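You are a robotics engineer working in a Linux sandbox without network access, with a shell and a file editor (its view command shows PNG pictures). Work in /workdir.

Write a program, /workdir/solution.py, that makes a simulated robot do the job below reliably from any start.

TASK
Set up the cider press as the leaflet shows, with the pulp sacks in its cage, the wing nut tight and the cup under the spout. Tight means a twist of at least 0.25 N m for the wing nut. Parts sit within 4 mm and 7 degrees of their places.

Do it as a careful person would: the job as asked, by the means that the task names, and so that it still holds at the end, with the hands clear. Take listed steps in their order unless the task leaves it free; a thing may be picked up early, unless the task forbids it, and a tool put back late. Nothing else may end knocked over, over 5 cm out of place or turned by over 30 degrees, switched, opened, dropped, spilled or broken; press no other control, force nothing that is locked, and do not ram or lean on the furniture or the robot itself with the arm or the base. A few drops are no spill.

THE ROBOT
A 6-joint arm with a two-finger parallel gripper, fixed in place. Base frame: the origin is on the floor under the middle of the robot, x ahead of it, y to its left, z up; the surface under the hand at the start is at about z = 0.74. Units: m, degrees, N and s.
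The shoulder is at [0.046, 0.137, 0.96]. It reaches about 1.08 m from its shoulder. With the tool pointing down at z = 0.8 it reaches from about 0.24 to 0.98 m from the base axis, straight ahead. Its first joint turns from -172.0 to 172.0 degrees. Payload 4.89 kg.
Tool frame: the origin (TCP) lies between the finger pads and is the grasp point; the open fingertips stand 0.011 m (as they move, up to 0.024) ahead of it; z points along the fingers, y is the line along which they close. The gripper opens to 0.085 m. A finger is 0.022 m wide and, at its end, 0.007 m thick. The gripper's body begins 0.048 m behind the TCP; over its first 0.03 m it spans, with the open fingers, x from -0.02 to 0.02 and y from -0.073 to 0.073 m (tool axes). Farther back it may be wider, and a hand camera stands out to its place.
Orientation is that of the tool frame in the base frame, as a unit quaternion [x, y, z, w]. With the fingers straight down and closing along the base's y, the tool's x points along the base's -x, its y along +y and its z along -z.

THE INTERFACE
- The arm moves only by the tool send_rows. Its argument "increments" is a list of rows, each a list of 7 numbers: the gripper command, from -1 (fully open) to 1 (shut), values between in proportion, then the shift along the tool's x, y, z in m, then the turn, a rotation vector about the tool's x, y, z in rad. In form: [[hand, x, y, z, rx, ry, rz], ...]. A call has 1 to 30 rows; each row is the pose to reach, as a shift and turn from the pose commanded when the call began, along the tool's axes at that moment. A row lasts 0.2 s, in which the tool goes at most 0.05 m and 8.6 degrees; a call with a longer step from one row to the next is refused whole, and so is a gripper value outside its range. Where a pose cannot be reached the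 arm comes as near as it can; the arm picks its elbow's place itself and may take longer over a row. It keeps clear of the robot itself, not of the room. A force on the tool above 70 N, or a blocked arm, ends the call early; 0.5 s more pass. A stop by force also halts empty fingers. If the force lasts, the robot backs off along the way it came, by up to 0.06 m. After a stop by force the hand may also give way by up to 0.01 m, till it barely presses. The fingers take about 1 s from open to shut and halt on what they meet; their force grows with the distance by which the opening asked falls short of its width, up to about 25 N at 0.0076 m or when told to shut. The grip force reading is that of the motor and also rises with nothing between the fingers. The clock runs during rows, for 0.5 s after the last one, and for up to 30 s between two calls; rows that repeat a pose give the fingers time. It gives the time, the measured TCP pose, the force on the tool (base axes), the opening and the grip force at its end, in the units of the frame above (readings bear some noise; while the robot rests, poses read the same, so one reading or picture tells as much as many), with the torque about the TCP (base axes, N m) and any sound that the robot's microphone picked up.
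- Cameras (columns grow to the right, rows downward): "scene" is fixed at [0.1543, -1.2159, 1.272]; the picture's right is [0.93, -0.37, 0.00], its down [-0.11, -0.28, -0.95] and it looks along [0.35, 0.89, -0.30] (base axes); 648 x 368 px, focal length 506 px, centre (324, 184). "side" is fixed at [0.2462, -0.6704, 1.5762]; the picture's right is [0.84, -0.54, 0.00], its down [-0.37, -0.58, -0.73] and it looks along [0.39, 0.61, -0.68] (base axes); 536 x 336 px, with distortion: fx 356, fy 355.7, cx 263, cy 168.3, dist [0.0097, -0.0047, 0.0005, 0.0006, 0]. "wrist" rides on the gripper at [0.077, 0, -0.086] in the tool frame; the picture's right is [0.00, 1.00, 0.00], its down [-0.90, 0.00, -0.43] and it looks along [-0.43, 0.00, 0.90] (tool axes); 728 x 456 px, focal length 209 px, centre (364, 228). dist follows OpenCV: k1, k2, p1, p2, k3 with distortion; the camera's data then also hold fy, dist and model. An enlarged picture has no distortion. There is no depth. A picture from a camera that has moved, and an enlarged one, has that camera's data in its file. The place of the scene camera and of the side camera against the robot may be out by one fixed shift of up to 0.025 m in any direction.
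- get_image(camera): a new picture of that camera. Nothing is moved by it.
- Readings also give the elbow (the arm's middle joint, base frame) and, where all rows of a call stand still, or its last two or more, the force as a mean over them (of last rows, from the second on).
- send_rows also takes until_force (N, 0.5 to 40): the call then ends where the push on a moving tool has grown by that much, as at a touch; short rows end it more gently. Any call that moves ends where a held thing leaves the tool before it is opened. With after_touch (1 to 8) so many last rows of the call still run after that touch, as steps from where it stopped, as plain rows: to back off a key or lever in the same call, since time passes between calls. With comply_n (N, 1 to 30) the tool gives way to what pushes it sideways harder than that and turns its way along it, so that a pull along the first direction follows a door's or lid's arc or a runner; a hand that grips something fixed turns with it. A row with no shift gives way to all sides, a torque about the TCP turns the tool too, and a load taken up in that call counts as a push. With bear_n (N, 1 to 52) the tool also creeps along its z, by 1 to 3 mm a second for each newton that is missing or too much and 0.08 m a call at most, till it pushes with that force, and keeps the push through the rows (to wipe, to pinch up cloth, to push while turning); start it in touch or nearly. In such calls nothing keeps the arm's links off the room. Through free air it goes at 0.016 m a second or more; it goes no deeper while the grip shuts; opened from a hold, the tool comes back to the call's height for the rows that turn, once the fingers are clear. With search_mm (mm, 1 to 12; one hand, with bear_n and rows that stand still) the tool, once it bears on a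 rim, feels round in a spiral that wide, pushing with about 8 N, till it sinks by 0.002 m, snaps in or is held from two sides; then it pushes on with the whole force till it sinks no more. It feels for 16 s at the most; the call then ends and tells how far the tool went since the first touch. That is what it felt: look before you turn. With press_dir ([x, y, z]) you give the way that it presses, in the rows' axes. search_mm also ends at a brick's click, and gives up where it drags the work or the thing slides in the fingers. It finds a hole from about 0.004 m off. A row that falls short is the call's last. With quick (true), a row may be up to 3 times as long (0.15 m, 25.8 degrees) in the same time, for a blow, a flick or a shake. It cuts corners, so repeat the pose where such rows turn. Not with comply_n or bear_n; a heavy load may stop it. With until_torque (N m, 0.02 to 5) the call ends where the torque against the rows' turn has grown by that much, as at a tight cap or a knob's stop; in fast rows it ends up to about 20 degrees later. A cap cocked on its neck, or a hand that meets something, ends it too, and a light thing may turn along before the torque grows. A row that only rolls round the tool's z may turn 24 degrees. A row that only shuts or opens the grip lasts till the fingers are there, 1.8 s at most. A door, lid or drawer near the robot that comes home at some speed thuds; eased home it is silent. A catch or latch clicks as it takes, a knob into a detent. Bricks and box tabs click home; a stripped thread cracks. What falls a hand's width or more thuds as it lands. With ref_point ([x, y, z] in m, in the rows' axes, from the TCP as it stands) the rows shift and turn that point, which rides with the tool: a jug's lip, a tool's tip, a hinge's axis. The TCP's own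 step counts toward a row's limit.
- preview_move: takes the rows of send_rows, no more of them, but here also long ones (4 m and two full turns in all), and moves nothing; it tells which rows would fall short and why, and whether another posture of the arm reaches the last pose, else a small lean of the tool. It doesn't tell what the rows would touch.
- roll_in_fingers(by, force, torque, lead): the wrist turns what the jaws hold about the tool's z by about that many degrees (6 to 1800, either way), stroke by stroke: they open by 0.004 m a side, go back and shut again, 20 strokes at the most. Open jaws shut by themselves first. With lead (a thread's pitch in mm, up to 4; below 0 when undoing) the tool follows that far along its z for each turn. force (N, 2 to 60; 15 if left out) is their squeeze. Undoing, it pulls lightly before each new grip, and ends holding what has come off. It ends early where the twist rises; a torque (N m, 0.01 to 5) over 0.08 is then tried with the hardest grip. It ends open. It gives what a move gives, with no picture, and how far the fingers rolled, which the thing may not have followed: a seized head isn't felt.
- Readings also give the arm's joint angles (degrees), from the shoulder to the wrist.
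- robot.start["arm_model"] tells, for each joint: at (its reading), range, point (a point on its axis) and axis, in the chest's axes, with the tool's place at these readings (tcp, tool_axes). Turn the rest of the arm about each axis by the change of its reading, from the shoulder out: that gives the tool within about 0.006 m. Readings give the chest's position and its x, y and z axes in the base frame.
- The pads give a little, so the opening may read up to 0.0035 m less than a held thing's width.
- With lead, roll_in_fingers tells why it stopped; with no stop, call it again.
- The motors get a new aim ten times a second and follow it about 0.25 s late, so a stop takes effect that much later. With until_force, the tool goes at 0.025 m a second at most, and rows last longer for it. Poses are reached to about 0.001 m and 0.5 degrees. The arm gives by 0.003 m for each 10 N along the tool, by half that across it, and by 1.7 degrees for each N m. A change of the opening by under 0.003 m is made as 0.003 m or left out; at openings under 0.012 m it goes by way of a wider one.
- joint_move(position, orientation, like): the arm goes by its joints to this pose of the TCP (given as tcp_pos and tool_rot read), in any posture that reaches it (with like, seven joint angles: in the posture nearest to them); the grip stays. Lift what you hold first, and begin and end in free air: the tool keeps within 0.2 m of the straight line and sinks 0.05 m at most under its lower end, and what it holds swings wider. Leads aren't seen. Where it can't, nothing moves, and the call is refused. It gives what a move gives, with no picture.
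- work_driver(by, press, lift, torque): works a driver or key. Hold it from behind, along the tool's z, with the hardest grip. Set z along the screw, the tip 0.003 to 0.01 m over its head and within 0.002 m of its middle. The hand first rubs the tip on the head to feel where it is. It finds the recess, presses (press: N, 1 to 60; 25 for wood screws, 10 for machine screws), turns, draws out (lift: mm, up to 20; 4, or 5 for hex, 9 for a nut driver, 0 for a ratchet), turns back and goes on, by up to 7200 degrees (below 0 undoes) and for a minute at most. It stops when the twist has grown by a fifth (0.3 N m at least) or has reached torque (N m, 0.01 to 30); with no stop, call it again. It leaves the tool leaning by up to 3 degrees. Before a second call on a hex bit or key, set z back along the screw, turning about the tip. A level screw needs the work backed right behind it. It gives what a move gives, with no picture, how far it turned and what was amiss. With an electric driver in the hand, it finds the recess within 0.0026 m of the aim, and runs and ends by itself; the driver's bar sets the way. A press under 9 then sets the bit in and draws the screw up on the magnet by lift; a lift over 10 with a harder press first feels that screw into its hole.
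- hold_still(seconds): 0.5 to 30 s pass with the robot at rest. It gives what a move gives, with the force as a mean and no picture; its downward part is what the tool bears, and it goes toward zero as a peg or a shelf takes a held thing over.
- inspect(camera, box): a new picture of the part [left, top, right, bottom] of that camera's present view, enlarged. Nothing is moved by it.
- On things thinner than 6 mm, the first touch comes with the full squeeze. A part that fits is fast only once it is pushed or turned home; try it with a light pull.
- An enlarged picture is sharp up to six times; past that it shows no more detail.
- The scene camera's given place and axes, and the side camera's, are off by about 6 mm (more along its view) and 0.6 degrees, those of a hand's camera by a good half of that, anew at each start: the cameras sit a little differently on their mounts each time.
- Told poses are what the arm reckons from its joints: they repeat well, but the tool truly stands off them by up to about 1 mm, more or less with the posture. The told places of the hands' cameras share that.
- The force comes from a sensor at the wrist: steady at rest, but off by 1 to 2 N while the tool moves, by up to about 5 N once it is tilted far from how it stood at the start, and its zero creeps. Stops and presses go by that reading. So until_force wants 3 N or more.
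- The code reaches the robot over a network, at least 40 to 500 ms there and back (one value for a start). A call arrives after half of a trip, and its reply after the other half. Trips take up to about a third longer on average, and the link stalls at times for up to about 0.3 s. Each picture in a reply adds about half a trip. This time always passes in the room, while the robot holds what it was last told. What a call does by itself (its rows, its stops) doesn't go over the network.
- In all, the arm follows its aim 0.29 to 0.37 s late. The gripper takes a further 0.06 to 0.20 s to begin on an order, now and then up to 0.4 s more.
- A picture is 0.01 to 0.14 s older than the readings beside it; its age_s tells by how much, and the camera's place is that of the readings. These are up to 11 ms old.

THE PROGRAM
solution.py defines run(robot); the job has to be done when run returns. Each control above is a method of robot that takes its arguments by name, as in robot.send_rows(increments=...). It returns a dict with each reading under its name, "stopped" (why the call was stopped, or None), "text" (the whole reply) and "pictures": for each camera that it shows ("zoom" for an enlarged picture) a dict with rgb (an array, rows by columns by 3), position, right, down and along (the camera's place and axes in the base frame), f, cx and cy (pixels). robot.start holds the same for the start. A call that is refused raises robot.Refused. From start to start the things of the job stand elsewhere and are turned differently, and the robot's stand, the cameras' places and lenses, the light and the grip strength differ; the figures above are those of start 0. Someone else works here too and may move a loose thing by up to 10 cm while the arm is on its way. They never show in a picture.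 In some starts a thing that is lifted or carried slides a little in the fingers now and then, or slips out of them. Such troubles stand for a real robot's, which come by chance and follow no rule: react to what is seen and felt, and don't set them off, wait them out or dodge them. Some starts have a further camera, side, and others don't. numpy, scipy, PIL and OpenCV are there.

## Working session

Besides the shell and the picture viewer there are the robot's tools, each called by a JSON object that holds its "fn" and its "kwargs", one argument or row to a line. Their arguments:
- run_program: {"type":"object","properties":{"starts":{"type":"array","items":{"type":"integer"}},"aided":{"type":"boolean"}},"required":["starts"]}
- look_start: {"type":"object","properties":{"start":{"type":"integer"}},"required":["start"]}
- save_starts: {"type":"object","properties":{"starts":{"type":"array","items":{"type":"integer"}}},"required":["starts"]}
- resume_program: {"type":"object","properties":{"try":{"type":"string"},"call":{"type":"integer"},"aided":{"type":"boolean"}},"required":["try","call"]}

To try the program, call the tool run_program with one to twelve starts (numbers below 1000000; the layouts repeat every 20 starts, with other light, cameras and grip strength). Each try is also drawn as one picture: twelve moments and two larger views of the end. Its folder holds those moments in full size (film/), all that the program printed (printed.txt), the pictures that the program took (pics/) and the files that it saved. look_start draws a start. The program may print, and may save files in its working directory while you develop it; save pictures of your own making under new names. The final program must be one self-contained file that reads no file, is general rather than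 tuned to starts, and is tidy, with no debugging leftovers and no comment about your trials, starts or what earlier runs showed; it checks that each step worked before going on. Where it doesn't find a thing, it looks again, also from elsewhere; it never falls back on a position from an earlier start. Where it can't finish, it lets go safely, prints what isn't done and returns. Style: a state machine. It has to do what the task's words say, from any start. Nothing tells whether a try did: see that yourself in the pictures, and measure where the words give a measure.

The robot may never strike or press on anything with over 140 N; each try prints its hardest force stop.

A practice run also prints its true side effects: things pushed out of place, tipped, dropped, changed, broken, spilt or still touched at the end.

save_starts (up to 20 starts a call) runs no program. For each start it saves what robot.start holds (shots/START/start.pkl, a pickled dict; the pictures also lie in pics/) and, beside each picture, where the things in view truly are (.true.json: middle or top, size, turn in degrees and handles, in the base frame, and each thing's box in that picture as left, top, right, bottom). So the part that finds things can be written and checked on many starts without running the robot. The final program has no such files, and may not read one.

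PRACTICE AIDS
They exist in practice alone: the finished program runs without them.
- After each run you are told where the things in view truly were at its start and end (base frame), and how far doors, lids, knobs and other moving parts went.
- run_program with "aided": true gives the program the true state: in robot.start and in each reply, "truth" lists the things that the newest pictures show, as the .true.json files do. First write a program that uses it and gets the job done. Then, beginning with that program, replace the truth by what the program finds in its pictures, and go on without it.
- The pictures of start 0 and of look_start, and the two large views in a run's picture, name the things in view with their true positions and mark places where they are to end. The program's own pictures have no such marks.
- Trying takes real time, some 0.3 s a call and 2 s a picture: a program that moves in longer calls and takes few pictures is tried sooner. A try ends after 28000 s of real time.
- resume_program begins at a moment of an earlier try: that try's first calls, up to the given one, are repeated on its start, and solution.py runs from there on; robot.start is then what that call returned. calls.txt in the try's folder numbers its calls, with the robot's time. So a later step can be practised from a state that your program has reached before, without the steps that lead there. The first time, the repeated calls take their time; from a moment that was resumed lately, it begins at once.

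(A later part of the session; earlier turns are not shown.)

```bash
cd /workdir && cat src/g_plan.py src/h_steps.py
```

```text
# ---------------------------------------------------------------------------------------------------------------
# Choosing grasps and ways
# ---------------------------------------------------------------------------------------------------------------

def round_pinches(width, floor, cost=0.0):
    return [((0, 0, floor), yaw, width, cost) for yaw in range(0, 180, 15)]


def slat_pinches():
    """Over the hoop on any slat, or on the middle ones as shallow as the sacks and the planks in the cage demand."""
    depths = [(76, 10.8, 0, angle) for angle in range(-80, 81, 20)]
    depths += [(*depth, angle) for depth in ((82, 10.8, 3), (95, 7.6, 4)) for angle in (-20, 0, 20)]
    return [(apply(turn(Z, angle), (66 + width / 2, 0, floor)), angle, width, cost + (angle / 35) ** 2)
            for floor, width, cost, angle in depths]


# Where each part may be pinched, in its own frame: the fingertips' lowest point, the yaw of the line along which
# they close, the width there and a cost.
PINCHES = {
    'disc': round_pinches(27.6, 9.5),
    'sleeve': round_pinches(21.8, 66),
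    **dict.fromkeys(HALVES, slat_pinches()),
    'pin': round_pinches(13.4, 73),
    'sack': [((37.6, y, 48), 0, 43.8, (abs(y) - 19) / 2) for y in (-24, -19, 19, 24)],
    'plank': [((42.2, 0, 16), 90, 13.6, 0)],
    'block': [((x, 0, 17.5), 90, 25.6, 0) for x in (-20, 20)],
    'plate': round_pinches(31.2, 8.5),
    'nut': [((0, 0, 5), 0, 31.6, 0)],
    'cup': round_pinches(50.5, 26),
}
# The same for parts that have fallen over, in the frame of each of their fallen attitudes.
FALLEN_PINCHES = {
    'sack': [[((-35, 0, 45.5), 0, 70, 0)], [((35, 0, -30.5), 0, 70, 0)]],
    'sleeve': [[((72, 0, -7.5), 90, 21.8, 0)]],
    'pin': [[((80, 0, -1), 90, 13.4, 0)]],
    'cup': [[((34, 0, -8), 90, 49.5, 0)]],
    'nut': [[((11, 0, 5), 0, 22, 0)]],
    **dict.fromkeys(HALVES, [[((8, y, -12), 90, 7.6, 6), ((58, y, -12), 90, 7.6, 4)] for y in (-69.8, 69.8)]),
}
SPARE_TO_TAKE = 14 * MM
STEEPEST = 75


class Grasp:
    """The tool's pose in a part's frame, and the part's width between the pads."""

    def __init__(self, tool, width, cost=0.0):
        self.tool, self.width, self.cost = tool, width, cost

    def opening(self, spare):
        return min(self.width + spare, WIDEST)


@functools.cache
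def grasps_of(kind):
    """Each pinch with the hand leaning by various angles, as far as the part itself leaves room."""
    grasps = []
    for attitude, pinches in zip([pose()] + FALLEN.get(kind, []), [PINCHES[kind]] + FALLEN_PINCHES.get(kind, [])):
        for (floor, yaw, width, cost), lean, flip in itertools.product(pinches, range(-80, 81, 10), (90, -90)):
            rise = 6 * np.cos(np.radians(lean)) + 11 * abs(np.sin(np.radians(lean)))
            tool = (inverse(attitude) @ shift(*(np.add(floor, (0, 0, rise)) * MM)) @ turn(Z, yaw + flip)
                    @ turn(Y, lean) @ TOOL_DOWN @ shift(z=6 * MM - fingertip_reach(width * MM)))
            points = apply(inverse(tool), SHAPES[kind].cloud)
            if all(hand_shape(opening).distance(points).min() > 0.8 * MM
                   for opening in ((width + 4) * MM, min(width * MM + SPARE_TO_TAKE, WIDEST))):
                grasps.append(Grasp(tool, width * MM, cost))
    return grasps


def lean_of(tool):
    return angle_between(tool[:3, 2], -Z)


class Planner:
    """Judges poses of the hand against the world, and finds free ways between them."""

    OVER_PARTS = 0.135

    def __init__(self, world, kinematics):
        self.world, self.kinematics = world, kinematics

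    def raised(self, tool, opening, height, load=None):
        """The pose straight above in which neither the hand nor its load, a (thing, grasp), is lower than a height."""
        lowest = apply(tool, hand_shape(opening).corners)[:, 2].min()
        if load:
            lowest = min(lowest, apply(tool @ inverse(load[1].tool), load[0].shape.corners)[:, 2].min())
        return shift(z=max(0.0, height - lowest)) @ tool

    def safe_height(self, tool):
        """How high the hand and its load have to rise from here before they go across."""
        near_stand = np.hypot(*(tool[:2, 3] - self.world.stand.place[:2, 3])) < 0.11
        return self.world.table + (SPINDLE_TIP + 20 * MM if near_stand else self.OVER_PARTS)

    def reach_cost(self, tool):
        """What a pose costs the arm; without end where it is out of reach or a link comes near something."""
        angles = self.kinematics.solve(tool)
        if angles is None or self.world.arm_clearance(self.kinematics.spheres(tool, angles)) < 10 * MM:
            return np.inf
        return (20 / angles[2]) ** 4 + (angles[5] / 170) ** 6

    def stop_cost(self, tool, thing, grasp, spare, limit=np.inf, least=1.0 * MM):
        """What it costs to take or leave a part here, coming and going straight from above."""
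        cost = (lean_of(tool) / 35) ** 2
        hand = hand_shape(grasp.opening(spare))
        if cost >= limit or lean_of(tool) > STEEPEST or (cost := cost + self.reach_cost(tool)) >= limit:
            return np.inf
        room = min(self.world.clearance(hand_shape(grasp.opening(gap)), tool, [thing])
                   for gap in np.linspace(0, spare, 2 + int(spare / 0.02)))
        if room < least or (cost := cost + 12 * MM / room) >= limit or self.world.overhung(hand, tool, [thing]):
            return np.inf
        return cost + self.reach_cost(self.raised(tool, grasp.width, self.safe_height(tool), (thing, grasp)))

    def best_goal(self, thing, grasp, goals, spare, start, limit, known):
        """The cheapest of the goals for a part that is held with this grasp, and its cost."""
        best, roll = None, self.kinematics.roll(start)
        for goal in goals:
            tool = goal @ grasp.tool
            key = (tool.round(4) + 0.0).tobytes()
            if key not in known:
                known[key] = self.stop_cost(tool, thing, grasp, spare)
            cost = known[key] + abs(self.kinematics.roll(tool) - roll) / 400
            if cost < limit:
                best, limit = goal, cost
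        return best, limit

    def transfer(self, thing, errand, banned=()):
        """The cheapest grasp that is free both where the part lies and at a goal of the errand, with that goal."""
        picks = []
        for grasp in grasps_of(thing.kind):
            tool = thing.place @ grasp.tool
            if grasp not in banned and abs(tool[2, 1]) < 0.45 and lean_of(tool) < STEEPEST:
                goals = errand.goals(self, grasp)
                least_lean = min((lean_of(goal @ grasp.tool) for goal in goals), default=180)
                if least_lean < STEEPEST:
                    picks.append((grasp.cost + (lean_of(tool) / 35) ** 2 + (least_lean / 35) ** 2, grasp, tool, goals))
        best, limit, first_bound, known = None, np.inf, 0, {}
        for bound, grasp, tool, goals in sorted(picks, key=lambda pick: pick[0]):
            if bound + 1.2 >= limit or best and bound > first_bound + 1.5:
                break
            cost = grasp.cost + self.stop_cost(tool, thing, grasp, SPARE_TO_TAKE, limit - grasp.cost - 0.6, 2 * MM)
            if cost < limit:
                goal, rest = self.best_goal(thing, grasp, goals, errand.spare, tool, limit - cost, known)
                if goal is not None:
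                    first_bound = first_bound if best else bound
                    best, limit = (grasp, goal), cost + rest
        return best

    def free(self, tool, opening, load, margin=12 * MM):
        ignored = [load[0]] if load else []
        return (self.reach_cost(tool) < np.inf
                and self.world.clearance(hand_shape(opening), tool, ignored, margin) >= margin
                and (not load or self.world.clearance(load[0].shape, tool @ inverse(load[1].tool), ignored, margin)
                     >= margin))

    def crossings(self, start, end, load):
        """Ways across: with a load kept as level as it is, else by the shortest swing of the wrist."""
        if load:
            yaw = yaw_of(end @ inverse(start))
            for angle in (yaw, yaw - np.copysign(360, yaw)):
                upright = pose(end[:3, 3], (turn(Z, -angle) @ end)[:3, :3])
                count = int(max(gap_between(start, upright)[0] / 0.04, (abs(angle) + gap_between(start, upright)[1]) / 7))
                twist = twist_between(start, upright)
                path = [twisted(start, share * twist, start[:3, 3]) for share in np.linspace(0, 1, count + 2)[1:]]
                path = [twisted(tool, np.r_[0, 0, 0, 0, 0, np.radians(angle) * (index + 1) / len(path)], tool[:3, 3])
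                        for index, tool in enumerate(path)]
                if np.all(abs(np.diff([self.kinematics.roll(tool) for tool in [start] + path])) < 90):
                    yield path
        yield self.kinematics.between(start, end)

    def route(self, start, end, opening, load=None):
        """A free way that goes up, across and down, or None. If need be, it arches upward and toward the robot."""
        extras = sorted(itertools.product((0, 0.05, 0.1, 0.16), repeat=2), key=sum)
        for arch, (extra_start, extra_end) in itertools.product((0, 0.08, 0.16), extras):
            first = self.raised(start, opening, self.safe_height(start) + extra_start, load)
            last = self.raised(end, opening, self.safe_height(end) + extra_end, load)
            if self.reach_cost(first) + self.reach_cost(last) < np.inf:
                for path in self.crossings(first, last, load):
                    bulges = arch * np.sin(np.linspace(0, np.pi, len(path) + 1)[1:])
                    path = [shift(-bulge, 0, bulge) @ tool for bulge, tool in zip(bulges, path)]
                    if all(self.free(tool, opening, load) for tool in path):
                        return [straight(start, first), path, straight(last, end)]
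        return None


# ---------------------------------------------------------------------------------------------------------------
# Errands: the leaflet's steps, and putting a part aside
# ---------------------------------------------------------------------------------------------------------------

class Errand:
    """Where a part is to be let go, and how.

    aside: how far from the goal, along the stand's x, it comes down before it is moved in.
    overrun: how far past the goal the hand may feel for it. slack: how far short of the goal a touch may come.
    spare: by how much the fingers open.
    """

    aside, overrun, slack, spare = 0.0, 4 * MM, 3.5 * MM, 6 * MM

    def goals(self, planner, grasp):
        raise NotImplementedError

    def landing(self, world, goal):
        """Where the part should be once it is let go."""
        return goal

    def retreat(self, tool):
        """The way that the opened hand has to go before it may rise."""
        return []


class Step(Errand):
    """A part and its seat in the stand's frame. It sits equally well in so many turns about its own axis.

    leeway: by how much it may be shifted, raised, turned and tilted and still count as down at its seat.
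    """

    leeway = 15 * MM, 3.5 * MM, 25, 6

    def __init__(self, name, kind, position, yaw=0, turns=1, aside=0):
        self.name, self.kind, self.turns, self.aside = name, kind, turns, aside * MM
        self.seat = shift(*np.multiply(position, MM)) @ turn(Z, yaw)
        self.troubles = 0

    def seats(self, world):
        return [world.stand.place @ self.seat @ turn(Z, 360 * index / self.turns) for index in range(self.turns)]

    def goals(self, planner, grasp):
        return self.seats(planner.world)

    def error(self, world, part):
        """How far the part's middle is shifted from its seat, in the seat's axes, and how far the part is turned."""
        place = inverse(self.seats(world)[0]) @ part.place
        yaw = 0 if self.kind in ROUND else wrapped(yaw_of(place), 360 / self.turns)
        return apply(place, part.shape.middle) - part.shape.middle, yaw

    def miss(self, world, part):
        """How far a part is from the seat, as a share of what is allowed."""
        offset, yaw = self.error(world, part)
        return max(np.linalg.norm(offset) / (4 * MM), np.hypot(yaw, tilt_of(part.place)) / 7)

    def is_down(self, world, part):
        """Whether the part stands on what is to bear it, at its seat or close by."""
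        offset, yaw = self.error(world, part)
        return np.all(np.abs([np.hypot(*offset[:2]), offset[2], yaw, tilt_of(part.place)]) < self.leeway)

    def guess(self, world, part, views):
        """The pose from which to fit a part that is down."""
        return part.place


class CageStep(Step):
    """A cage half has to bring its eyes to the places of the pins as well."""

    def miss(self, world, part):
        strays = apply(part.place, EYES) - apply(self.seats(world)[0], EYES)
        return max(super().miss(world, part), np.linalg.norm(strays, axis=1).max() / (4 * MM))


class PinStep(Step):
    """A pin goes where the cage's upper eye really is."""

    slack = 9 * MM

    def seats(self, world):
        seats = super().seats(world)
        eyes = apply(world.of_kind('high half')[0].place, EYES)
        offset = min(eyes - seats[0][:3, 3], key=np.linalg.norm)
        return [shift(*offset[:2]) @ seat for seat in seats]


class SackStep(Step):
    """The fingers do not fit into the cage beside a sack, so it is let go with them just over the rim.

    The spindle leaves only an off-centre pinch. The sack's far end sinks as the grip fades, so that end starts high
    and the fingers open wide.
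    """

    overrun, slack, spare = 0.0, 2 * MM, 30 * MM
    leeway = 28 * MM, 8 * MM, 35, 12

    def goals(self, planner, grasp):
        side, middle = np.sign(grasp.tool[1, 3]), SHAPES['sack'].middle
        goal = (self.seats(planner.world)[0] @ shift(2 * MM, -side * MM) @ shift(*middle) @ turn(X, -10 * side)
                @ shift(*-middle))
        lowest = apply(goal @ grasp.tool, hand_shape(grasp.width).corners)[:, 2].min()
        return [shift(z=planner.world.table + CAGE_TOP + 2.5 * MM - lowest) @ goal]

    def landing(self, world, goal):
        return self.seats(world)[0]

    def guess(self, world, part, views):
        return sack_in_cage(views, self.seats(world)[0], world.bodies(part))


class PuttingBack(Errand):
    """Lets a part go with the tool where it took it."""

    slack = 15 * MM

    def __init__(self, tool):
        self.tool = tool

    def goals(self, planner, grasp):
        return [self.tool @ inverse(grasp.tool)]


class Shifting(Errand):
    """Lays a fallen part down where, and turned so that, the hand can stand it up."""

    slack = 15 * MM

    def __init__(self, planner, part, parking):
        rest, lying, self.places = resting(part.kind, pose(rotation=part.place[:3, :3])), part.place, []
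        places = [spot @ rest for spot in planner.world.free_spots(part, rest, part)]
        for part.place in sorted(places, key=lambda place: place[0, 2])[:24]:
            if len(self.places) < 8 and planner.transfer(part, parking):
                self.places.append(part.place)
        part.place = lying

    def goals(self, planner, grasp):
        return self.places


class Parking(Errand):
    """Sets a part upright on a free spot, a pin into a holder.

    A fallen sack or nut can only be held by its base and its top. It is set down tilted over the far edge of its base,
    as little as the lower finger allows. As the barely opened fingers draw back, the upper one tips it onto its base.
    """

    TILTS = {'sack': 26.5, 'nut': 36}
    slack = 15 * MM

    def __init__(self, world, part, elsewhere=False):
        self.kind = part.kind
        if part.kind in self.TILTS:
            self.spare = 3.5 * MM
        if part.kind == 'pin':
            others = [pin.middle for pin in world.of_kind('pin') if pin is not part]
            self.spots = [holder.place @ turn(Z, yaw) for holder in world.of_kind('holder') for yaw in range(0, 360, 30)
                          if all(np.linalg.norm(holder.middle - other) > 0.04 for other in others)]
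        else:
            self.spots = world.free_spots(part, resting(part.kind, pose()), None if elsewhere else part)

    def goals(self, planner, grasp):
        tipping, side = self.kind in self.TILTS and abs(grasp.tool[0, 2]) > 0.95, np.sign(grasp.tool[0, 2])
        if not tipping and lean_of(grasp.tool) > 66.5:
            return []
        rest = resting(self.kind, turn(Y, side * self.TILTS[self.kind] if tipping else 0))
        return [goal for goal in (spot @ rest for spot in self.spots)
                if not tipping or planner.free(self.retreat(goal @ grasp.tool)[-1], grasp.width, None, MM)]

    def landing(self, world, goal):
        pivot = min(apply(goal, SHAPES[self.kind].corners), key=lambda corner: corner[2])
        return shift(*pivot) @ turn(np.cross(goal[:3, 2], Z), tilt_of(goal)) @ shift(*-pivot) @ goal

    def retreat(self, tool):
        if abs(tool[2, 1]) < 0.5:
            return []
        return [shift(*-length * MM * unit(tool[:3, 2] * (1, 1, 0))) @ tool for length in (5, 12, 20, 28, 36, 48, 65)]


EYES = np.array([(0, -86.8, 90), (0, 86.8, 90)]) * MM
ROUND = ('sleeve', 'pin', 'plate', 'nut', 'cup')
NUT_SEAT, NUT_PITCH = 230 * MM, 2 * MM


def leaflet():
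    return [Step('drain disc', 'disc', (0, 0, 90), turns=12),
            Step('spindle sleeve', 'sleeve', (0, 0, 114), turns=12),
            CageStep('low-eyed cage half', 'low half', (0, 0, 90), aside=3),
            CageStep('high-eyed cage half', 'high half', (0, 0, 90), 180, aside=-2),
            PinStep('left cage pin', 'pin', (0, 86.8, 112), turns=12),
            PinStep('right cage pin', 'pin', (0, -86.8, 112), turns=12),
            SackStep('far pulp sack', 'sack', (0, 0, 98)),
            SackStep('near pulp sack', 'sack', (0, 0, 98), 180),
            Step('far plank', 'plank', (0, 0, 168)),
            Step('near plank', 'plank', (0, 0, 168), 180),
            Step('left block', 'block', (0, 26.4, 182), turns=2),
            Step('right block', 'block', (0, -26.4, 182), turns=2),
            Step('thrust plate', 'plate', (0, 0, 208), turns=12),
            Step('wing nut', 'nut', (0, 0, 240), turns=12),
            Step('cup', 'cup', (-129.4, 0, 17), turns=12, aside=-25)]
```

```bash
cd /workdir && sed -n 1,320p src/z_main.py
```

```text
# ---------------------------------------------------------------------------------------------------------------
# The job
# ---------------------------------------------------------------------------------------------------------------

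FAINT, CLEAR = 0.14, 0.18  # scores of a fit
GLARE = 0.2  # the least that paint counts for where a part is expected
TIGHT = 0.42  # N m
JOSTLED = {'low half': HALVES, 'high half': HALVES, 'pin': HALVES, 'sack': ('sack',) + HALVES,
           'plank': ('plank',) + HALVES, 'block': ('block',)}
MOST_TROUBLES, MOST_CORRECTIONS, MOST_STROKES = 12, 6, 24


class Trouble(Exception):
    """Something that keeps a state from going on."""


def surroundings(thing, margin=25 * MM):
    return np.vstack([thing.corners + offset for offset in margin * np.vstack([np.eye(3), -np.eye(3)])])


class Job:
    """A state machine: each state is a method that returns the next one."""

    def __init__(self, robot):
        self.robot, self.arm = robot, Arm(robot)
        self.steps = leaflet()
        self.world = self.planner = None
        self.step = self.steps[0]
        self.errand = self.part = self.grasp = self.origin = self.taken_at = self.goal = self.load = None
        self.views, self.banned = [], []
        self.strokes = 0
        self.nut_tight = False

    def run(self):
        state = self.find_stand
        while state:
            state = self.attempt(state)

    def attempt(self, state):
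        """Runs a state and gives the next. Trouble leads to recovery, and too much of it in one step to the end."""
        try:
            following = state()
        except (Trouble, self.robot.Refused, np.linalg.LinAlgError) as trouble:
            print(f'{self.step.name}: {trouble}')
            self.step.troubles += 1
            following = {self.find_stand: self.find_stand, self.give_up: self.report}.get(state, self.recover)
        if self.step.troubles >= MOST_TROUBLES and following not in (None, self.report):
            return self.give_up
        return following

    # Moving

    def feel(self, path, **options):
        """Moves, and tells whether a touch ended the move."""
        stopped = self.arm.follow(path, **options)
        if self.load and (self.arm.opening < self.grasp.width / 2 or 'left the tool' in (stopped or '')):
            place = self.arm.tool @ inverse(self.grasp.tool)
            below = self.origin, self.errand.landing(self.world, self.goal), shift(z=self.world.table - place[2, 3]) @ place
            self.part.place = next(spot for spot in below if np.hypot(*(spot - place)[:2, 3]) < 0.03)
            self.load = None
            raise Trouble('the part has slipped out of the fingers')
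        if not stopped and 'bear_n' not in options and gap_between(self.arm.tool, path[-1])[0] > 8 * MM:
            raise Trouble('a pose is out of reach')
        return bool(stopped)

    def follow(self, path, **options):
        if self.feel(path, **options):
            raise Trouble('the hand has met something')

    def go(self, tool):
        """Goes up, across and down to a pose; the way down among the things is felt. Tells whether there is a way."""
        legs = self.planner.route(self.arm.aim, tool, self.arm.opening, self.load)
        if legs is None or not self.arm.reaches(sum(legs, [])):
            return False
        clear = self.planner.raised(tool, self.arm.opening, self.planner.safe_height(tool), self.load)
        for leg, options in ((legs[0], {}), (legs[1], {}), ([clear], {}), ([tool], {'until_force': 6})):
            if max(np.divide(gap_between(self.arm.tool, leg[-1]), (2 * MM, 1))) > 1:
                self.follow(leg, **options)
        return True

    def rise(self):
        """Feels straight up till it is clear of the things. If something holds it back, it returns and tells so."""
        start = self.arm.aim
        top = self.planner.raised(start, self.arm.opening, self.planner.safe_height(start), self.load)
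        if top[2, 3] > start[2, 3] + MM and self.feel(straight(start, top, 5 * MM), until_force=12):
            self.feel(straight(self.arm.aim, start, 3 * MM), until_force=12)
            return False
        return True

    def lower(self, tool):
        """Feels straight down to a pose, slowly at first and at last, and tells how far above it the tool stops."""
        start, height = self.arm.aim, self.arm.aim[2, 3] - tool[2, 3]
        path = []
        while height > 0:
            gentle = height < 24 * MM or len(path) < 14
            height = max(0.0, height - (1.2 if gentle else 5) * MM)
            path.append(shift(z=height) @ tool)
        self.feel(path or [start], until_force=4)
        return self.arm.tool[2, 3] - tool[2, 3]

    def ease_in(self, tool):
        """Lowers the part to its goal, and where it catches on an edge, feels round for the way on."""
        errand, centre, lowest = self.errand, np.zeros(3), np.inf
        ring = list(arc(1.3 * MM, 0, 0, 300, 6)) + list(arc(2.6 * MM, 0, 20, 340, 9))
        offsets = [centre]
        while offsets:
            offset = centre + offsets.pop(0)
            target = shift(*offset - errand.overrun * Z) @ tool
            self.feel([shift(z=self.arm.aim[2, 3] - target[2, 3]) @ target], until_force=8)
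            height = self.lower(target) - errand.overrun
            if height < errand.slack:
                return
            if height < lowest - 3 * MM:
                centre, lowest, offsets = offset, height, list(ring)
            elif height < 10 * MM and len(offsets) < len(ring) - 4 and errand.overrun:
                return
            self.feel([shift(z=2.5 * MM) @ self.arm.aim])
        raise Trouble('the part catches on its way down')

    def let_go(self):
        """Opens the fingers a little, after lowering what they hold onto whatever is below it."""
        arm = self.arm
        if self.load:
            self.lower(shift(z=self.world.table - arm.aim[2, 3]) @ arm.aim)
            self.part.place, self.load = arm.tool @ inverse(self.grasp.tool), None
        if arm.asked_opening == 0:
            arm.set_opening(min(arm.opening + 6 * MM, WIDEST))

    # Looking

    def look(self, points, distance, lean, bearing, yaw=0):
        """A picture of the points from the best free viewpoint of this kind, or None."""
        for tool in viewpoints((points.min(0) + points.max(0)) / 2, distance, lean, bearing, yaw):
            if self.planner.free(tool, self.arm.opening, None, 30 * MM) and self.go(tool):
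                return self.arm.picture(points)
        return None

    def looks(self, points, distance, angles, count):
        """Pictures from the first so many of the viewpoints that can be reached."""
        views = list(itertools.islice(filter(None, (self.look(points, distance, *kind) for kind in angles)), count))
        if len(views) < 2:
            raise Trouble('there is no free viewpoint')
        return views

    def look_closely(self, things):
        thing = things[0]
        side = (1 if self.arm.tool[1, 3] < thing.middle[1] else -1) * (-1) ** thing.tries
        angles = [(24, 65 * side), (24, -65 * side), (30, 0), (15, 120 * side), (15, -120 * side), (0, 0)]
        return self.looks(np.vstack([surroundings(each) for each in things]), 0.27, angles, 2 + (thing.tries > 0))

    def look_over(self, patch):
        swing = 25 * wrapped(self.step.troubles, 3)
        angles = [(18, 80 + swing, -90), (25, swing, -90), (18, swing - 80, -90), (10, 180, -90), (20, 45), (20, -45)]
        return self.looks(patch + 0.02 * Z, 0.9 * np.ptp(patch, axis=0).max(), angles, 3)

    def confirm(self, thing, views, least=CLEAR, **options):
        """Fits a thing anew where it is thought to be, and tells whether it is there."""
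        place, score = recognition(views, thing.kind, thing.place, self.world.bodies(thing), **options)
        if score >= least:
            thing.place = place
        return score >= least

    def settle(self, thing, step):
        """Measures a part that stands at its seat more finely, with its height and its tilt taken as known."""
        height, guess = step.seats(self.world)[0][2, 3], step.guess(self.world, thing, self.views)
        level = shift(*apply(guess, thing.shape.middle)[:2], height) @ resting(thing.kind, turn(Z, yaw_of(guess)))
        place, score = recognition(self.views, thing.kind, level, self.world.bodies(thing), GLARE, reaches=(4, 2, 1),
                                   prior=stiffness((5, 5, 0.2), (0.1, 0.1, 5)))
        if score >= FAINT:
            thing.place = place

    def wants_correction(self, thing, step):
        """Whether a part that is down is too far from its seat. A pin that is down is held by the cage's eyes."""
        self.settle(thing, step)
        allowed = 1 if thing.kind == 'pin' else 0.7 if thing.corrections else 0.6
        if step.miss(self.world, thing) <= allowed:
            return False
        thing.corrections += 1
        return thing.corrections <= MOST_CORRECTIONS

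    def renew(self, sweeps):
        """Forgets the loose parts that are no longer where they were, and looks for all that are missing."""
        world = self.world
        for sweep, thing in itertools.product(sweeps, world.loose()):
            if thing in world.things and sweep.covers(thing.middle) and not self.confirm(thing, sweep.views, FAINT):
                world.things.remove(thing)
        for kind in SEARCH_ORDER:
            models = ('pin', 'housed pin') if kind == 'pin' else (kind,)
            while len(world.of_kind(kind)) < max(1, sum(step.kind == kind for step in self.steps)):
                score, place = max((best_match(model, sweeps, world) for model in models), key=lambda match: match[0])
                if score < FAINT:
                    break
                world.add(kind, place)

    def holds(self):
        """Two fits of the part in the fingers, each a grasp and a score: close to the grasp known, and anywhere."""
        part = self.part
        part.place = self.arm.tool @ inverse(self.grasp.tool)
        view = self.arm.picture(surroundings(part, 10 * MM))
        expected, axes = view.tool @ inverse(self.grasp.tool), view.tool[:3, :3]
        fits = (recognition([view], part.kind, expected, (), GLARE, reaches=reaches, prior=stiffness(shifts, turns, axes))
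                for reaches, shifts, turns in (((3, 2, 1), (0.8, 0.5, 0.8), (2, 1.5, 3)),
                                               ((10, 6, 3, 2, 1), (8, 0.7, 8), (2, 10, 4))))
        return [(Grasp(inverse(place) @ view.tool, self.grasp.width), score) for place, score in fits]

    def measure_hold(self):
        """Finds how the part sits in the fingers, and tells whether it could be made out.

        That it has slid is believed only where a second picture, with another background, shows the same.
        """
        (grasp, score), (slid, better) = self.holds()
        if better > 1.3 * score or score < FAINT:
            self.follow([shift(z=0.025) @ self.arm.aim], until_force=8)
            (close, again), (slid_too, better_too) = self.holds()
            if better + better_too > 1.3 * (score + again) and gap_between(slid.tool, slid_too.tool)[0] < 2.5 * MM:
                grasp, score = slid_too, max(better, better_too)
            elif again > score:
                grasp, score = close, again
        if score >= FAINT:
            self.grasp, self.load = grasp, (self.part, grasp)
        return score >= FAINT

    def stand_in_place(self):
        stand = self.world.stand
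        view, others = self.arm.picture(surroundings(stand, 0)), self.world.bodies(stand)
        (_, support), (place, better) = (fit([view], stand.shape, stand.place, others, reaches=(reach, 3, 1.5),
                                             prior=stiffness((doubt, doubt, 0.3), (0.1, 0.1, doubt)))
                                         for reach, doubt in ((3, 0.3), (8, 8)))
        return support > 0.1 and (better < 1.3 * support or gap_between(place, stand.place)[0] < 6 * MM)

    def track_stand(self, views, least, exact=False):
        """Fits the stand anew, takes note if it has been pushed, and tells whether it could be made out."""
        stand = self.world.stand
        place, support = fit(views, stand.shape, stand.place, self.world.bodies(stand),
                             prior=stiffness((10, 10, 0.3), (0.05, 0.05, 10)))
        if support >= least and (exact or max(np.divide(gap_between(place, stand.place), (1.8 * MM, 1.2))) > 1):
            self.world.move_stand(place)
        return support >= least

    # States: finding things

    def find_stand(self):
        """Finds the stand, and with it the camera's true seat on the hand."""
        arm, table = self.arm, 0.74
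        self.world, arm.mount = None, CAMERA_MOUNT
        self.follow([shift(z=max(0.0, 1.2 - arm.tool[2, 3])) @ arm.tool])
        for x, y in np.roll([(0.68, 0.07), (0.62, -0.15), (0.62, 0.3)], -self.step.troubles, axis=0):
            self.follow(arm.kinematics.between(arm.tool, shift(x, y, 1.22) @ TOOL_DOWN))
            stand = spot_stand([arm.picture()], box((0.4, 1), (y - 0.45, y + 0.45), (table,)), table)
            if stand is not None:
                break
        else:
            raise Trouble('the stand is not to be seen')
        self.planner = Planner(World(stand), arm.kinematics)
        points = apply(stand, box((-0.17, 0.11), (-0.11, 0.11), (0, 0.25)))
        views = self.looks(points, 0.35, ((35, 80, 90), (38, 0, 0), (30, -70, -90), (20, 40, 0), (20, -40, 0)), 3)
        trusts = [0.05] * len(views)
        stand, arm.mount, _ = calibrate(views, trusts, SHAPES['stand'], stand)
        for roll in (-135, -45, 45, 135):
            if self.go(arm.kinematics.rolled(apply(stand, (0, 0, SPINDLE_TIP + 0.04)), -Z, roll)):
                views.append(arm.picture(points))
                trusts.append(0.4)
        stand, arm.mount, supports = calibrate(views, trusts, SHAPES['stand'], stand)
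        if np.mean(supports) < 0.25 or min(supports) < max(supports) / (2 + self.step.troubles):
            raise Trouble('the pictures do not agree on where the stand is')
        self.world = World(stand)
        self.planner = Planner(self.world, arm.kinematics)
        return self.survey

    def survey(self):
        """Looks over the mats on both sides of the stand."""
        world = self.world
        right, left = (self.look_over(patch) for patch in world.patches())
        if not world.of_kind('mats'):
            world.furnish(spot_mats(right + left, world.bench))
        self.renew([Sweep(views, patch, world.table) for views, patch in zip((right, left), world.patches())])
        return self.next_step

    def search(self):
        """Looks for a part round the place where it was last known, and then on the whole table."""
        if self.part in self.world.things:
            self.world.things.remove(self.part)
        known = len(self.world.loose())
        patch = box((-0.2, 0.2), (-0.18, 0.18), (0,)) + np.r_[self.part.middle[:2], self.world.table]
        self.renew([Sweep(self.look_over(patch), patch, self.world.table)])
        self.step.troubles += 1
        return self.next_step if len(self.world.loose()) > known else self.survey

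    def next_step(self):
        done = {thing.step for thing in self.world.things}
        if self.world.of_kind('nut') and not self.world.loose('nut') and not self.nut_tight:
            return self.tighten
        waiting = [step for step in self.steps if step not in done]
        if not waiting:
            return self.withdraw
        self.step = self.errand = waiting[0]
        parts = self.world.loose(self.step.kind)
        if not parts:
            self.step.troubles += 1
            return self.survey
        self.part = min(parts, key=lambda part: (self.step.miss(self.world, part) > 25, part.tries,
                                                 part.fallen))
        return self.locate

    def locate(self):
        """Looks closely at the part, which is gone, or still to be moved, or down at its seat."""
        part, step, world = self.part, self.step, self.world
        self.arm.asked_opening, self.banned = WIDEST, []
        expected_down = self.errand is step and step.is_down(world, part)
        self.views = self.look_closely([part] + self.neighbours() * int(expected_down))
        if expected_down:
            part.place = step.guess(world, part, self.views)
        bars = {'least': FAINT, 'least_paint': GLARE} if expected_down else {}
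        if not self.confirm(part, self.views, reaches=(8, 4, 2, 1), **bars):
            part.tries += 1
            return self.locate if expected_down and part.tries < 3 else self.search
        if part.kind == 'sack' and part.fallen:
            part.place = right_way_up(self.views, part.place)
```

```bash
cd /workdir && sed -n 321,620p src/z_main.py
```

```text
        return self.check if self.errand is step and step.is_down(world, part) else self.plan

    def neighbours(self):
        """The seated parts that setting this one down may have shifted."""
        return [thing for thing in self.world.of_kind(*JOSTLED.get(self.part.kind, ())) if thing.step]

    def check(self):
        """Accepts a part that sits well in its seat. One that does not is set right, and so are its neighbours."""
        part, step = self.part, self.step
        self.track_stand(self.views, 0.48)
        if self.wants_correction(part, step):
            if part.kind == 'sack':
                return self.nudge
            if self.planner.transfer(part, step):
                return self.plan
        for other in self.neighbours():
            if self.wants_correction(other, other.step):
                other.step = None
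        part.step = step
        return self.next_step

    # States: moving a part

    def errands(self):
        """The errand at hand, and the detours that may lead up to it. A fallen part is always stood up first."""
        if self.errand is not self.step or not self.part.fallen:
            yield self.errand
        if self.errand is self.step:
            yield (parking := Parking(self.world, self.part))
            if self.part.fallen:
                yield Shifting(self.planner, self.part, parking)

    def choose(self):
        """The first errand for which there is a free grasp, with that grasp and its goal; or None."""
        for errand in self.errands():
            if choice := self.planner.transfer(self.part, errand, self.banned):
                return errand, *choice
        return None

    def hindrance(self):
        """A loose thing that keeps the fingers from the part, or None."""
        world, things, blocker = self.world, self.world.things, None
        others = [thing for thing in world.loose() + world.of_kind('cloth')
                  if thing is not self.part and thing.kind != 'pin']
        others.sort(key=lambda other: other.shape.distance(apply(inverse(other.place), self.part.corners)).min())
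        others = [other for other in others[:4]
                  if other.kind == 'cloth' or self.planner.transfer(other, Parking(world, other, elsewhere=True))]
        for count, other in enumerate(others[:3], 1):
            world.things = [thing for thing in things if thing not in others[:count]]
            if self.choose():
                blocker = other
                break
        world.things = things
        return blocker

    def plan(self):
        """Chooses a grasp. A part that none can seat is set down afresh, or a neighbour makes room for it."""
        part, world = self.part, self.world
        if part.kind == 'sleeve' and part.fallen and not self.planner.transfer(part, Parking(world, part)):
            part.place = twisted(part.place, np.r_[0, 0, 0, 0, 0, np.pi], part.middle)  # Either end may be its top.
        if choice := self.choose():
            self.step.troubles += choice[0] is not self.errand
            self.errand, self.grasp, self.goal = choice
            return self.take
        part.tries += 1
        if part.tries > 1 and (other := self.hindrance()):
            self.step.troubles += 1
            if other.kind == 'cloth':  # It is soft, so the fingers may feel their way past it.
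                world.things.remove(other)
            else:
                self.part, self.errand = other, Parking(world, other, elsewhere=True)
            return self.locate
        raise Trouble('there is no free grasp')

    def take(self):
        arm, part = self.arm, self.part
        arm.asked_opening = self.grasp.opening(SPARE_TO_TAKE)
        tool = part.place @ self.grasp.tool
        if not self.go(shift(z=part.corners[:, 2].max() + 0.05 - tool[2, 3]) @ tool):
            self.banned.append(self.grasp)
            return self.plan
        view, before = arm.picture(surroundings(part)), part.place
        still_there = self.confirm(part, [view], FAINT, prior=stiffness((5, 5, 0.7), (1, 1, 5), before[:3, :3]))
        if not still_there or np.linalg.norm(part.middle - apply(before, part.shape.middle)) > 4 * MM:
            raise Trouble('the part has been moved')
        part.place = before
        is_down = self.errand is self.step and self.step.is_down(self.world, part)
        if not is_down:
            self.confirm(part, self.views + [view], FAINT, reaches=(3, 1.5))
        tool = part.place @ self.grasp.tool
        self.follow([shift(z=arm.aim[2, 3] - 0.015 - tool[2, 3]) @ tool])
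        if self.feel(straight(arm.aim, tool, 3 * MM), until_force=5):
            if arm.tool[2, 3] > tool[2, 3] + 3 * MM:
                raise Trouble('the hand has met something')
            self.follow([shift(z=MM) @ arm.aim])
        arm.set_opening(0)
        if abs(arm.opening - self.grasp.width) > 6 * MM:
            raise Trouble('the fingers have not closed on the part')
        self.load, self.origin, self.taken_at = (part, self.grasp), part.place, tool
        if is_down:
            self.goal = min(self.step.seats(self.world), key=lambda seat: gap_between(seat, part.place)[1])
            return self.slide
        if not self.rise() or not self.measure_hold():
            self.let_go()
            raise Trouble('the part does not come up as it should')
        return self.carry

    def entry(self):
        """The tool's pose over the goal where the part is still well clear of everything."""
        place = shift(*self.errand.aside * self.world.stand.place[:3, 0]) @ self.goal
        height = 0.2
        while height > 0.025 and self.world.clearance(self.part.shape, shift(z=height - 0.004) @ place,
                                                      [self.part]) > 10 * MM:
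            height -= 0.004
        return shift(z=height) @ place @ self.grasp.tool

    def choose_goal(self):
        """Takes the goal nearest to the one planned that is still free for the part as it is held now."""
        goals = self.errand.goals(self.planner, self.grasp)
        for goal in sorted(goals, key=lambda goal: np.dot(gap_between(goal, self.goal), (1000, 1))):
            tool = goal @ self.grasp.tool
            if self.planner.stop_cost(tool, self.part, self.grasp, self.errand.spare, least=0.1 * MM) < np.inf:
                self.goal = goal
                return
        raise Trouble('the hand has no room to set the part down')

    def carry(self):
        self.choose_goal()
        if not self.go(self.entry()):
            raise Trouble('there is no free way')
        if not self.measure_hold() and self.errand is self.step:
            raise Trouble('the part sits oddly in the fingers')
        if self.errand is self.step and not self.stand_in_place():
            raise Trouble('the stand has been moved')
        return self.set_down

    def set_down(self):
        self.choose_goal()
        entry = self.entry()
        if max(np.divide(gap_between(self.arm.tool, entry), (30 * MM, 14))) > 1:
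            self.step.troubles += 1
            return self.carry
        self.follow([entry], until_force=6)
        self.ease_in(shift(*self.errand.aside * self.world.stand.place[:3, 0]) @ self.goal @ self.grasp.tool)
        return self.slide if self.errand.aside else self.release

    def slide(self):
        """Moves a part that stands close to its goal onto it, barely lifted."""
        tool, lifted = self.goal @ self.grasp.tool, shift(z=1.5 * MM) @ self.arm.aim
        over = shift(z=lifted[2, 3] - tool[2, 3]) @ tool
        self.feel([lifted], until_force=8)
        self.feel(straight(lifted, over, 1.5 * MM, 1), until_force=4)
        self.lower(shift(z=-4 * MM) @ self.arm.aim)
        return self.release

    def release(self):
        arm, errand = self.arm, self.errand
        self.part.place, self.load = errand.landing(self.world, self.goal), None
        arm.set_opening(self.grasp.opening(errand.spare))
        arm.follow(errand.retreat(arm.aim))
        self.follow([shift(z=0.03) @ arm.aim], until_force=8)
        return self.locate if errand is self.step else self.recheck_stand

    def nudge(self):
        """Works a sack to its seat with the shut fingers pressed on its top.

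        A straight pull across the sack would only tip it, so the fingers sway along it, less and less, as they go.
        """
        arm, sack, seat = self.arm, self.part, self.step.seats(self.world)[0]
        offset, yaw = self.step.error(self.world, sack)
        arm.asked_opening = 0
        touch = shift(43 * MM, 0, sack.shape.bounds[1, 2] + fingertip_reach(0))
        tools = [sack.place @ touch @ turn(Z, flip) @ TOOL_DOWN for flip in (0, 180)]
        tool = min(tools, key=self.planner.reach_cost)
        if not self.go(shift(z=0.035) @ tool):
            raise Trouble('there is no free way')
        if self.lower(shift(z=-5 * MM) @ tool) > 10 * MM:
            raise Trouble('the hand has met something')
        arm.send([arm.aim] * 8, bear_n=10)
        drag = -offset[:2] - (np.clip(offset[0], -1.2 * MM, 1.2 * MM), 0)
        start, correction = arm.aim, np.r_[seat[:3, :2] @ drag, 0, 0, -1.3 * np.radians(yaw)]
        shares = np.linspace(0, 1, 60)
        sways = np.interp(shares, (0, 0.6, 1), (5 * MM, 5 * MM, 0)) * np.sin(12 * np.pi * shares)
        self.feel([shift(*sway * seat[:3, 1]) @ twisted(start, min(1, 2.5 * share) * correction, start[:3, 3])
                   for share, sway in zip(shares, sways)], bear_n=10)
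        self.follow([shift(z=height) @ arm.aim for height in (4 * MM, 0.035)])
        return self.locate

    # States: the nut

    def tighten(self):
        """One stroke: takes the nut's hub between its wings and turns it as far as the wrist goes, or till it bears."""
        arm, kinematics, nut = self.arm, self.arm.kinematics, self.world.of_kind('nut')[0]
        self.strokes += 1
        if self.strokes > MOST_STROKES:
            return self.give_up
        grip = shift(z=5 * MM + fingertip_reach(31.6 * MM)) @ turn(Z, 90) @ TOOL_DOWN

        def start():
            level = shift(*nut.place[:3, 3]) @ turn(Z, yaw_of(nut.place)) @ grip
            return kinematics.rolled(level[:3, 3], -Z, wrapped(kinematics.roll(level) + 65, 180) - 65)

        arm.asked_opening, hover = 46 * MM, shift(z=36 * MM) @ start()
        if gap_between(arm.aim, hover)[0] < 10 * MM:
            self.follow(kinematics.between(arm.aim, hover))
        elif not self.go(hover):
            raise Trouble('there is no free way')
        view = arm.picture(surroundings(nut, 10 * MM))
        place, score = max((recognition([view], 'nut', nut.place @ turn(Z, lag), self.world.bodies(nut),
                                        prior=stiffness((0.3, 0.3, 0.7), (0.3, 0.3, 10))) for lag in (0, 15, 30, -15)),
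                           key=lambda match: match[1])
        if score < FAINT:
            raise Trouble('the nut is not as it was left')
        nut.place = place
        tool = start()
        self.follow(kinematics.between(arm.aim, shift(z=34 * MM) @ tool))
        self.follow(straight(arm.aim, tool, 4 * MM), until_force=5)
        idle = arm.torque[2]
        arm.set_opening(0)
        if abs(arm.opening - 31 * MM) > 5 * MM:
            raise Trouble('the fingers have not closed on the nut')
        tool, room = shift(*(arm.tool - tool)[:2, 3]) @ tool, 160 - kinematics.roll(tool)
        path = [shift(z=-NUT_PITCH * angle / 360) @ tool @ turn(Z, angle) for angle in np.arange(5, room, 5)]
        if self.feel(path, until_torque=0.12, until_force=12):
            self.nut_tight = self.draw_up(idle)
        turned = kinematics.roll(arm.tool) - kinematics.roll(tool)
        nut.place = (shift(*arm.tool[:2, 3], nut.place[2, 3] - NUT_PITCH * turned / 360)
                     @ turn(Z, yaw_of(nut.place) - turned))
        arm.set_opening(46 * MM)
        self.follow([shift(z=36 * MM) @ arm.aim])
        return self.next_step

    def draw_up(self, idle):
        """Turns on in small steps, and tells whether the twist has come to what is wanted."""
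        arm, twists = self.arm, [0.0]
        while arm.kinematics.roll(arm.aim) < 168 and len(twists) < 45 and np.linalg.norm(arm.force) < 15:
            self.feel([arm.aim @ turn(Z, 3 if twists[-1] < TIGHT else 0)] * 4)
            twists.append(arm.torque[2] - idle)
            if np.mean(twists[-3:]) >= TIGHT:
                return True
        return False

    # States: trouble, and the end

    def recover(self):
        """Backs out upward. A part that is carried is put aside, or else back; then the stand is looked at again."""
        carried = self.load and not self.step.is_down(self.world, self.part)
        if carried and not isinstance(self.errand, PuttingBack) and self.rise():
            self.errand = Parking(self.world, self.part) if self.errand is self.step else PuttingBack(self.taken_at)
            self.goal = self.origin
            return self.carry
        self.let_go()
        return self.recheck_stand if self.rise() else self.report

    def recheck_stand(self):
        stand = self.world.stand
        self.arm.asked_opening = WIDEST
        views = self.looks(surroundings(stand, 0), 0.35, ((30, 70), (30, -70), (35, 0), (10, 0)), 2)
        if not self.track_stand(views, 0.25):
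            place = spot_stand(views, box((-0.15, 0.15), (-0.15, 0.15), (0,)) + stand.middle, self.world.table)
            if place is None:
                raise Trouble('the stand is not to be seen')
            self.world.move_stand(place)
            self.track_stand(views, 0, exact=True)
        return self.next_step

    def withdraw(self):
        self.arm.asked_opening = WIDEST
        self.follow([self.planner.raised(self.arm.aim, WIDEST, self.world.table + 0.3)])
        return self.report

    def give_up(self):
        """Sets down whatever is held and lifts the hand clear."""
        if self.world:
            self.let_go()
            self.rise()
        return self.report

    def report(self):
        seated = {thing.step: thing for thing in self.world.things} if self.world else {}
        undone = [f'the {step.name} is not in place' for step in self.steps
                  if step not in seated or step.kind not in ('pin', 'nut') and step.miss(self.world, seated[step]) > 1]
        if not self.nut_tight:
            undone.append('the wing nut is not tight')
        elif self.world.of_kind('nut')[0].place[2, 3] > self.world.table + NUT_SEAT + 4 * MM:
            undone.append('the wing nut binds above its seat')
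        print('Not done: ' + '; '.join(undone) if undone else 'The press is set up.')


def run(robot):
    Job(robot).run()
```

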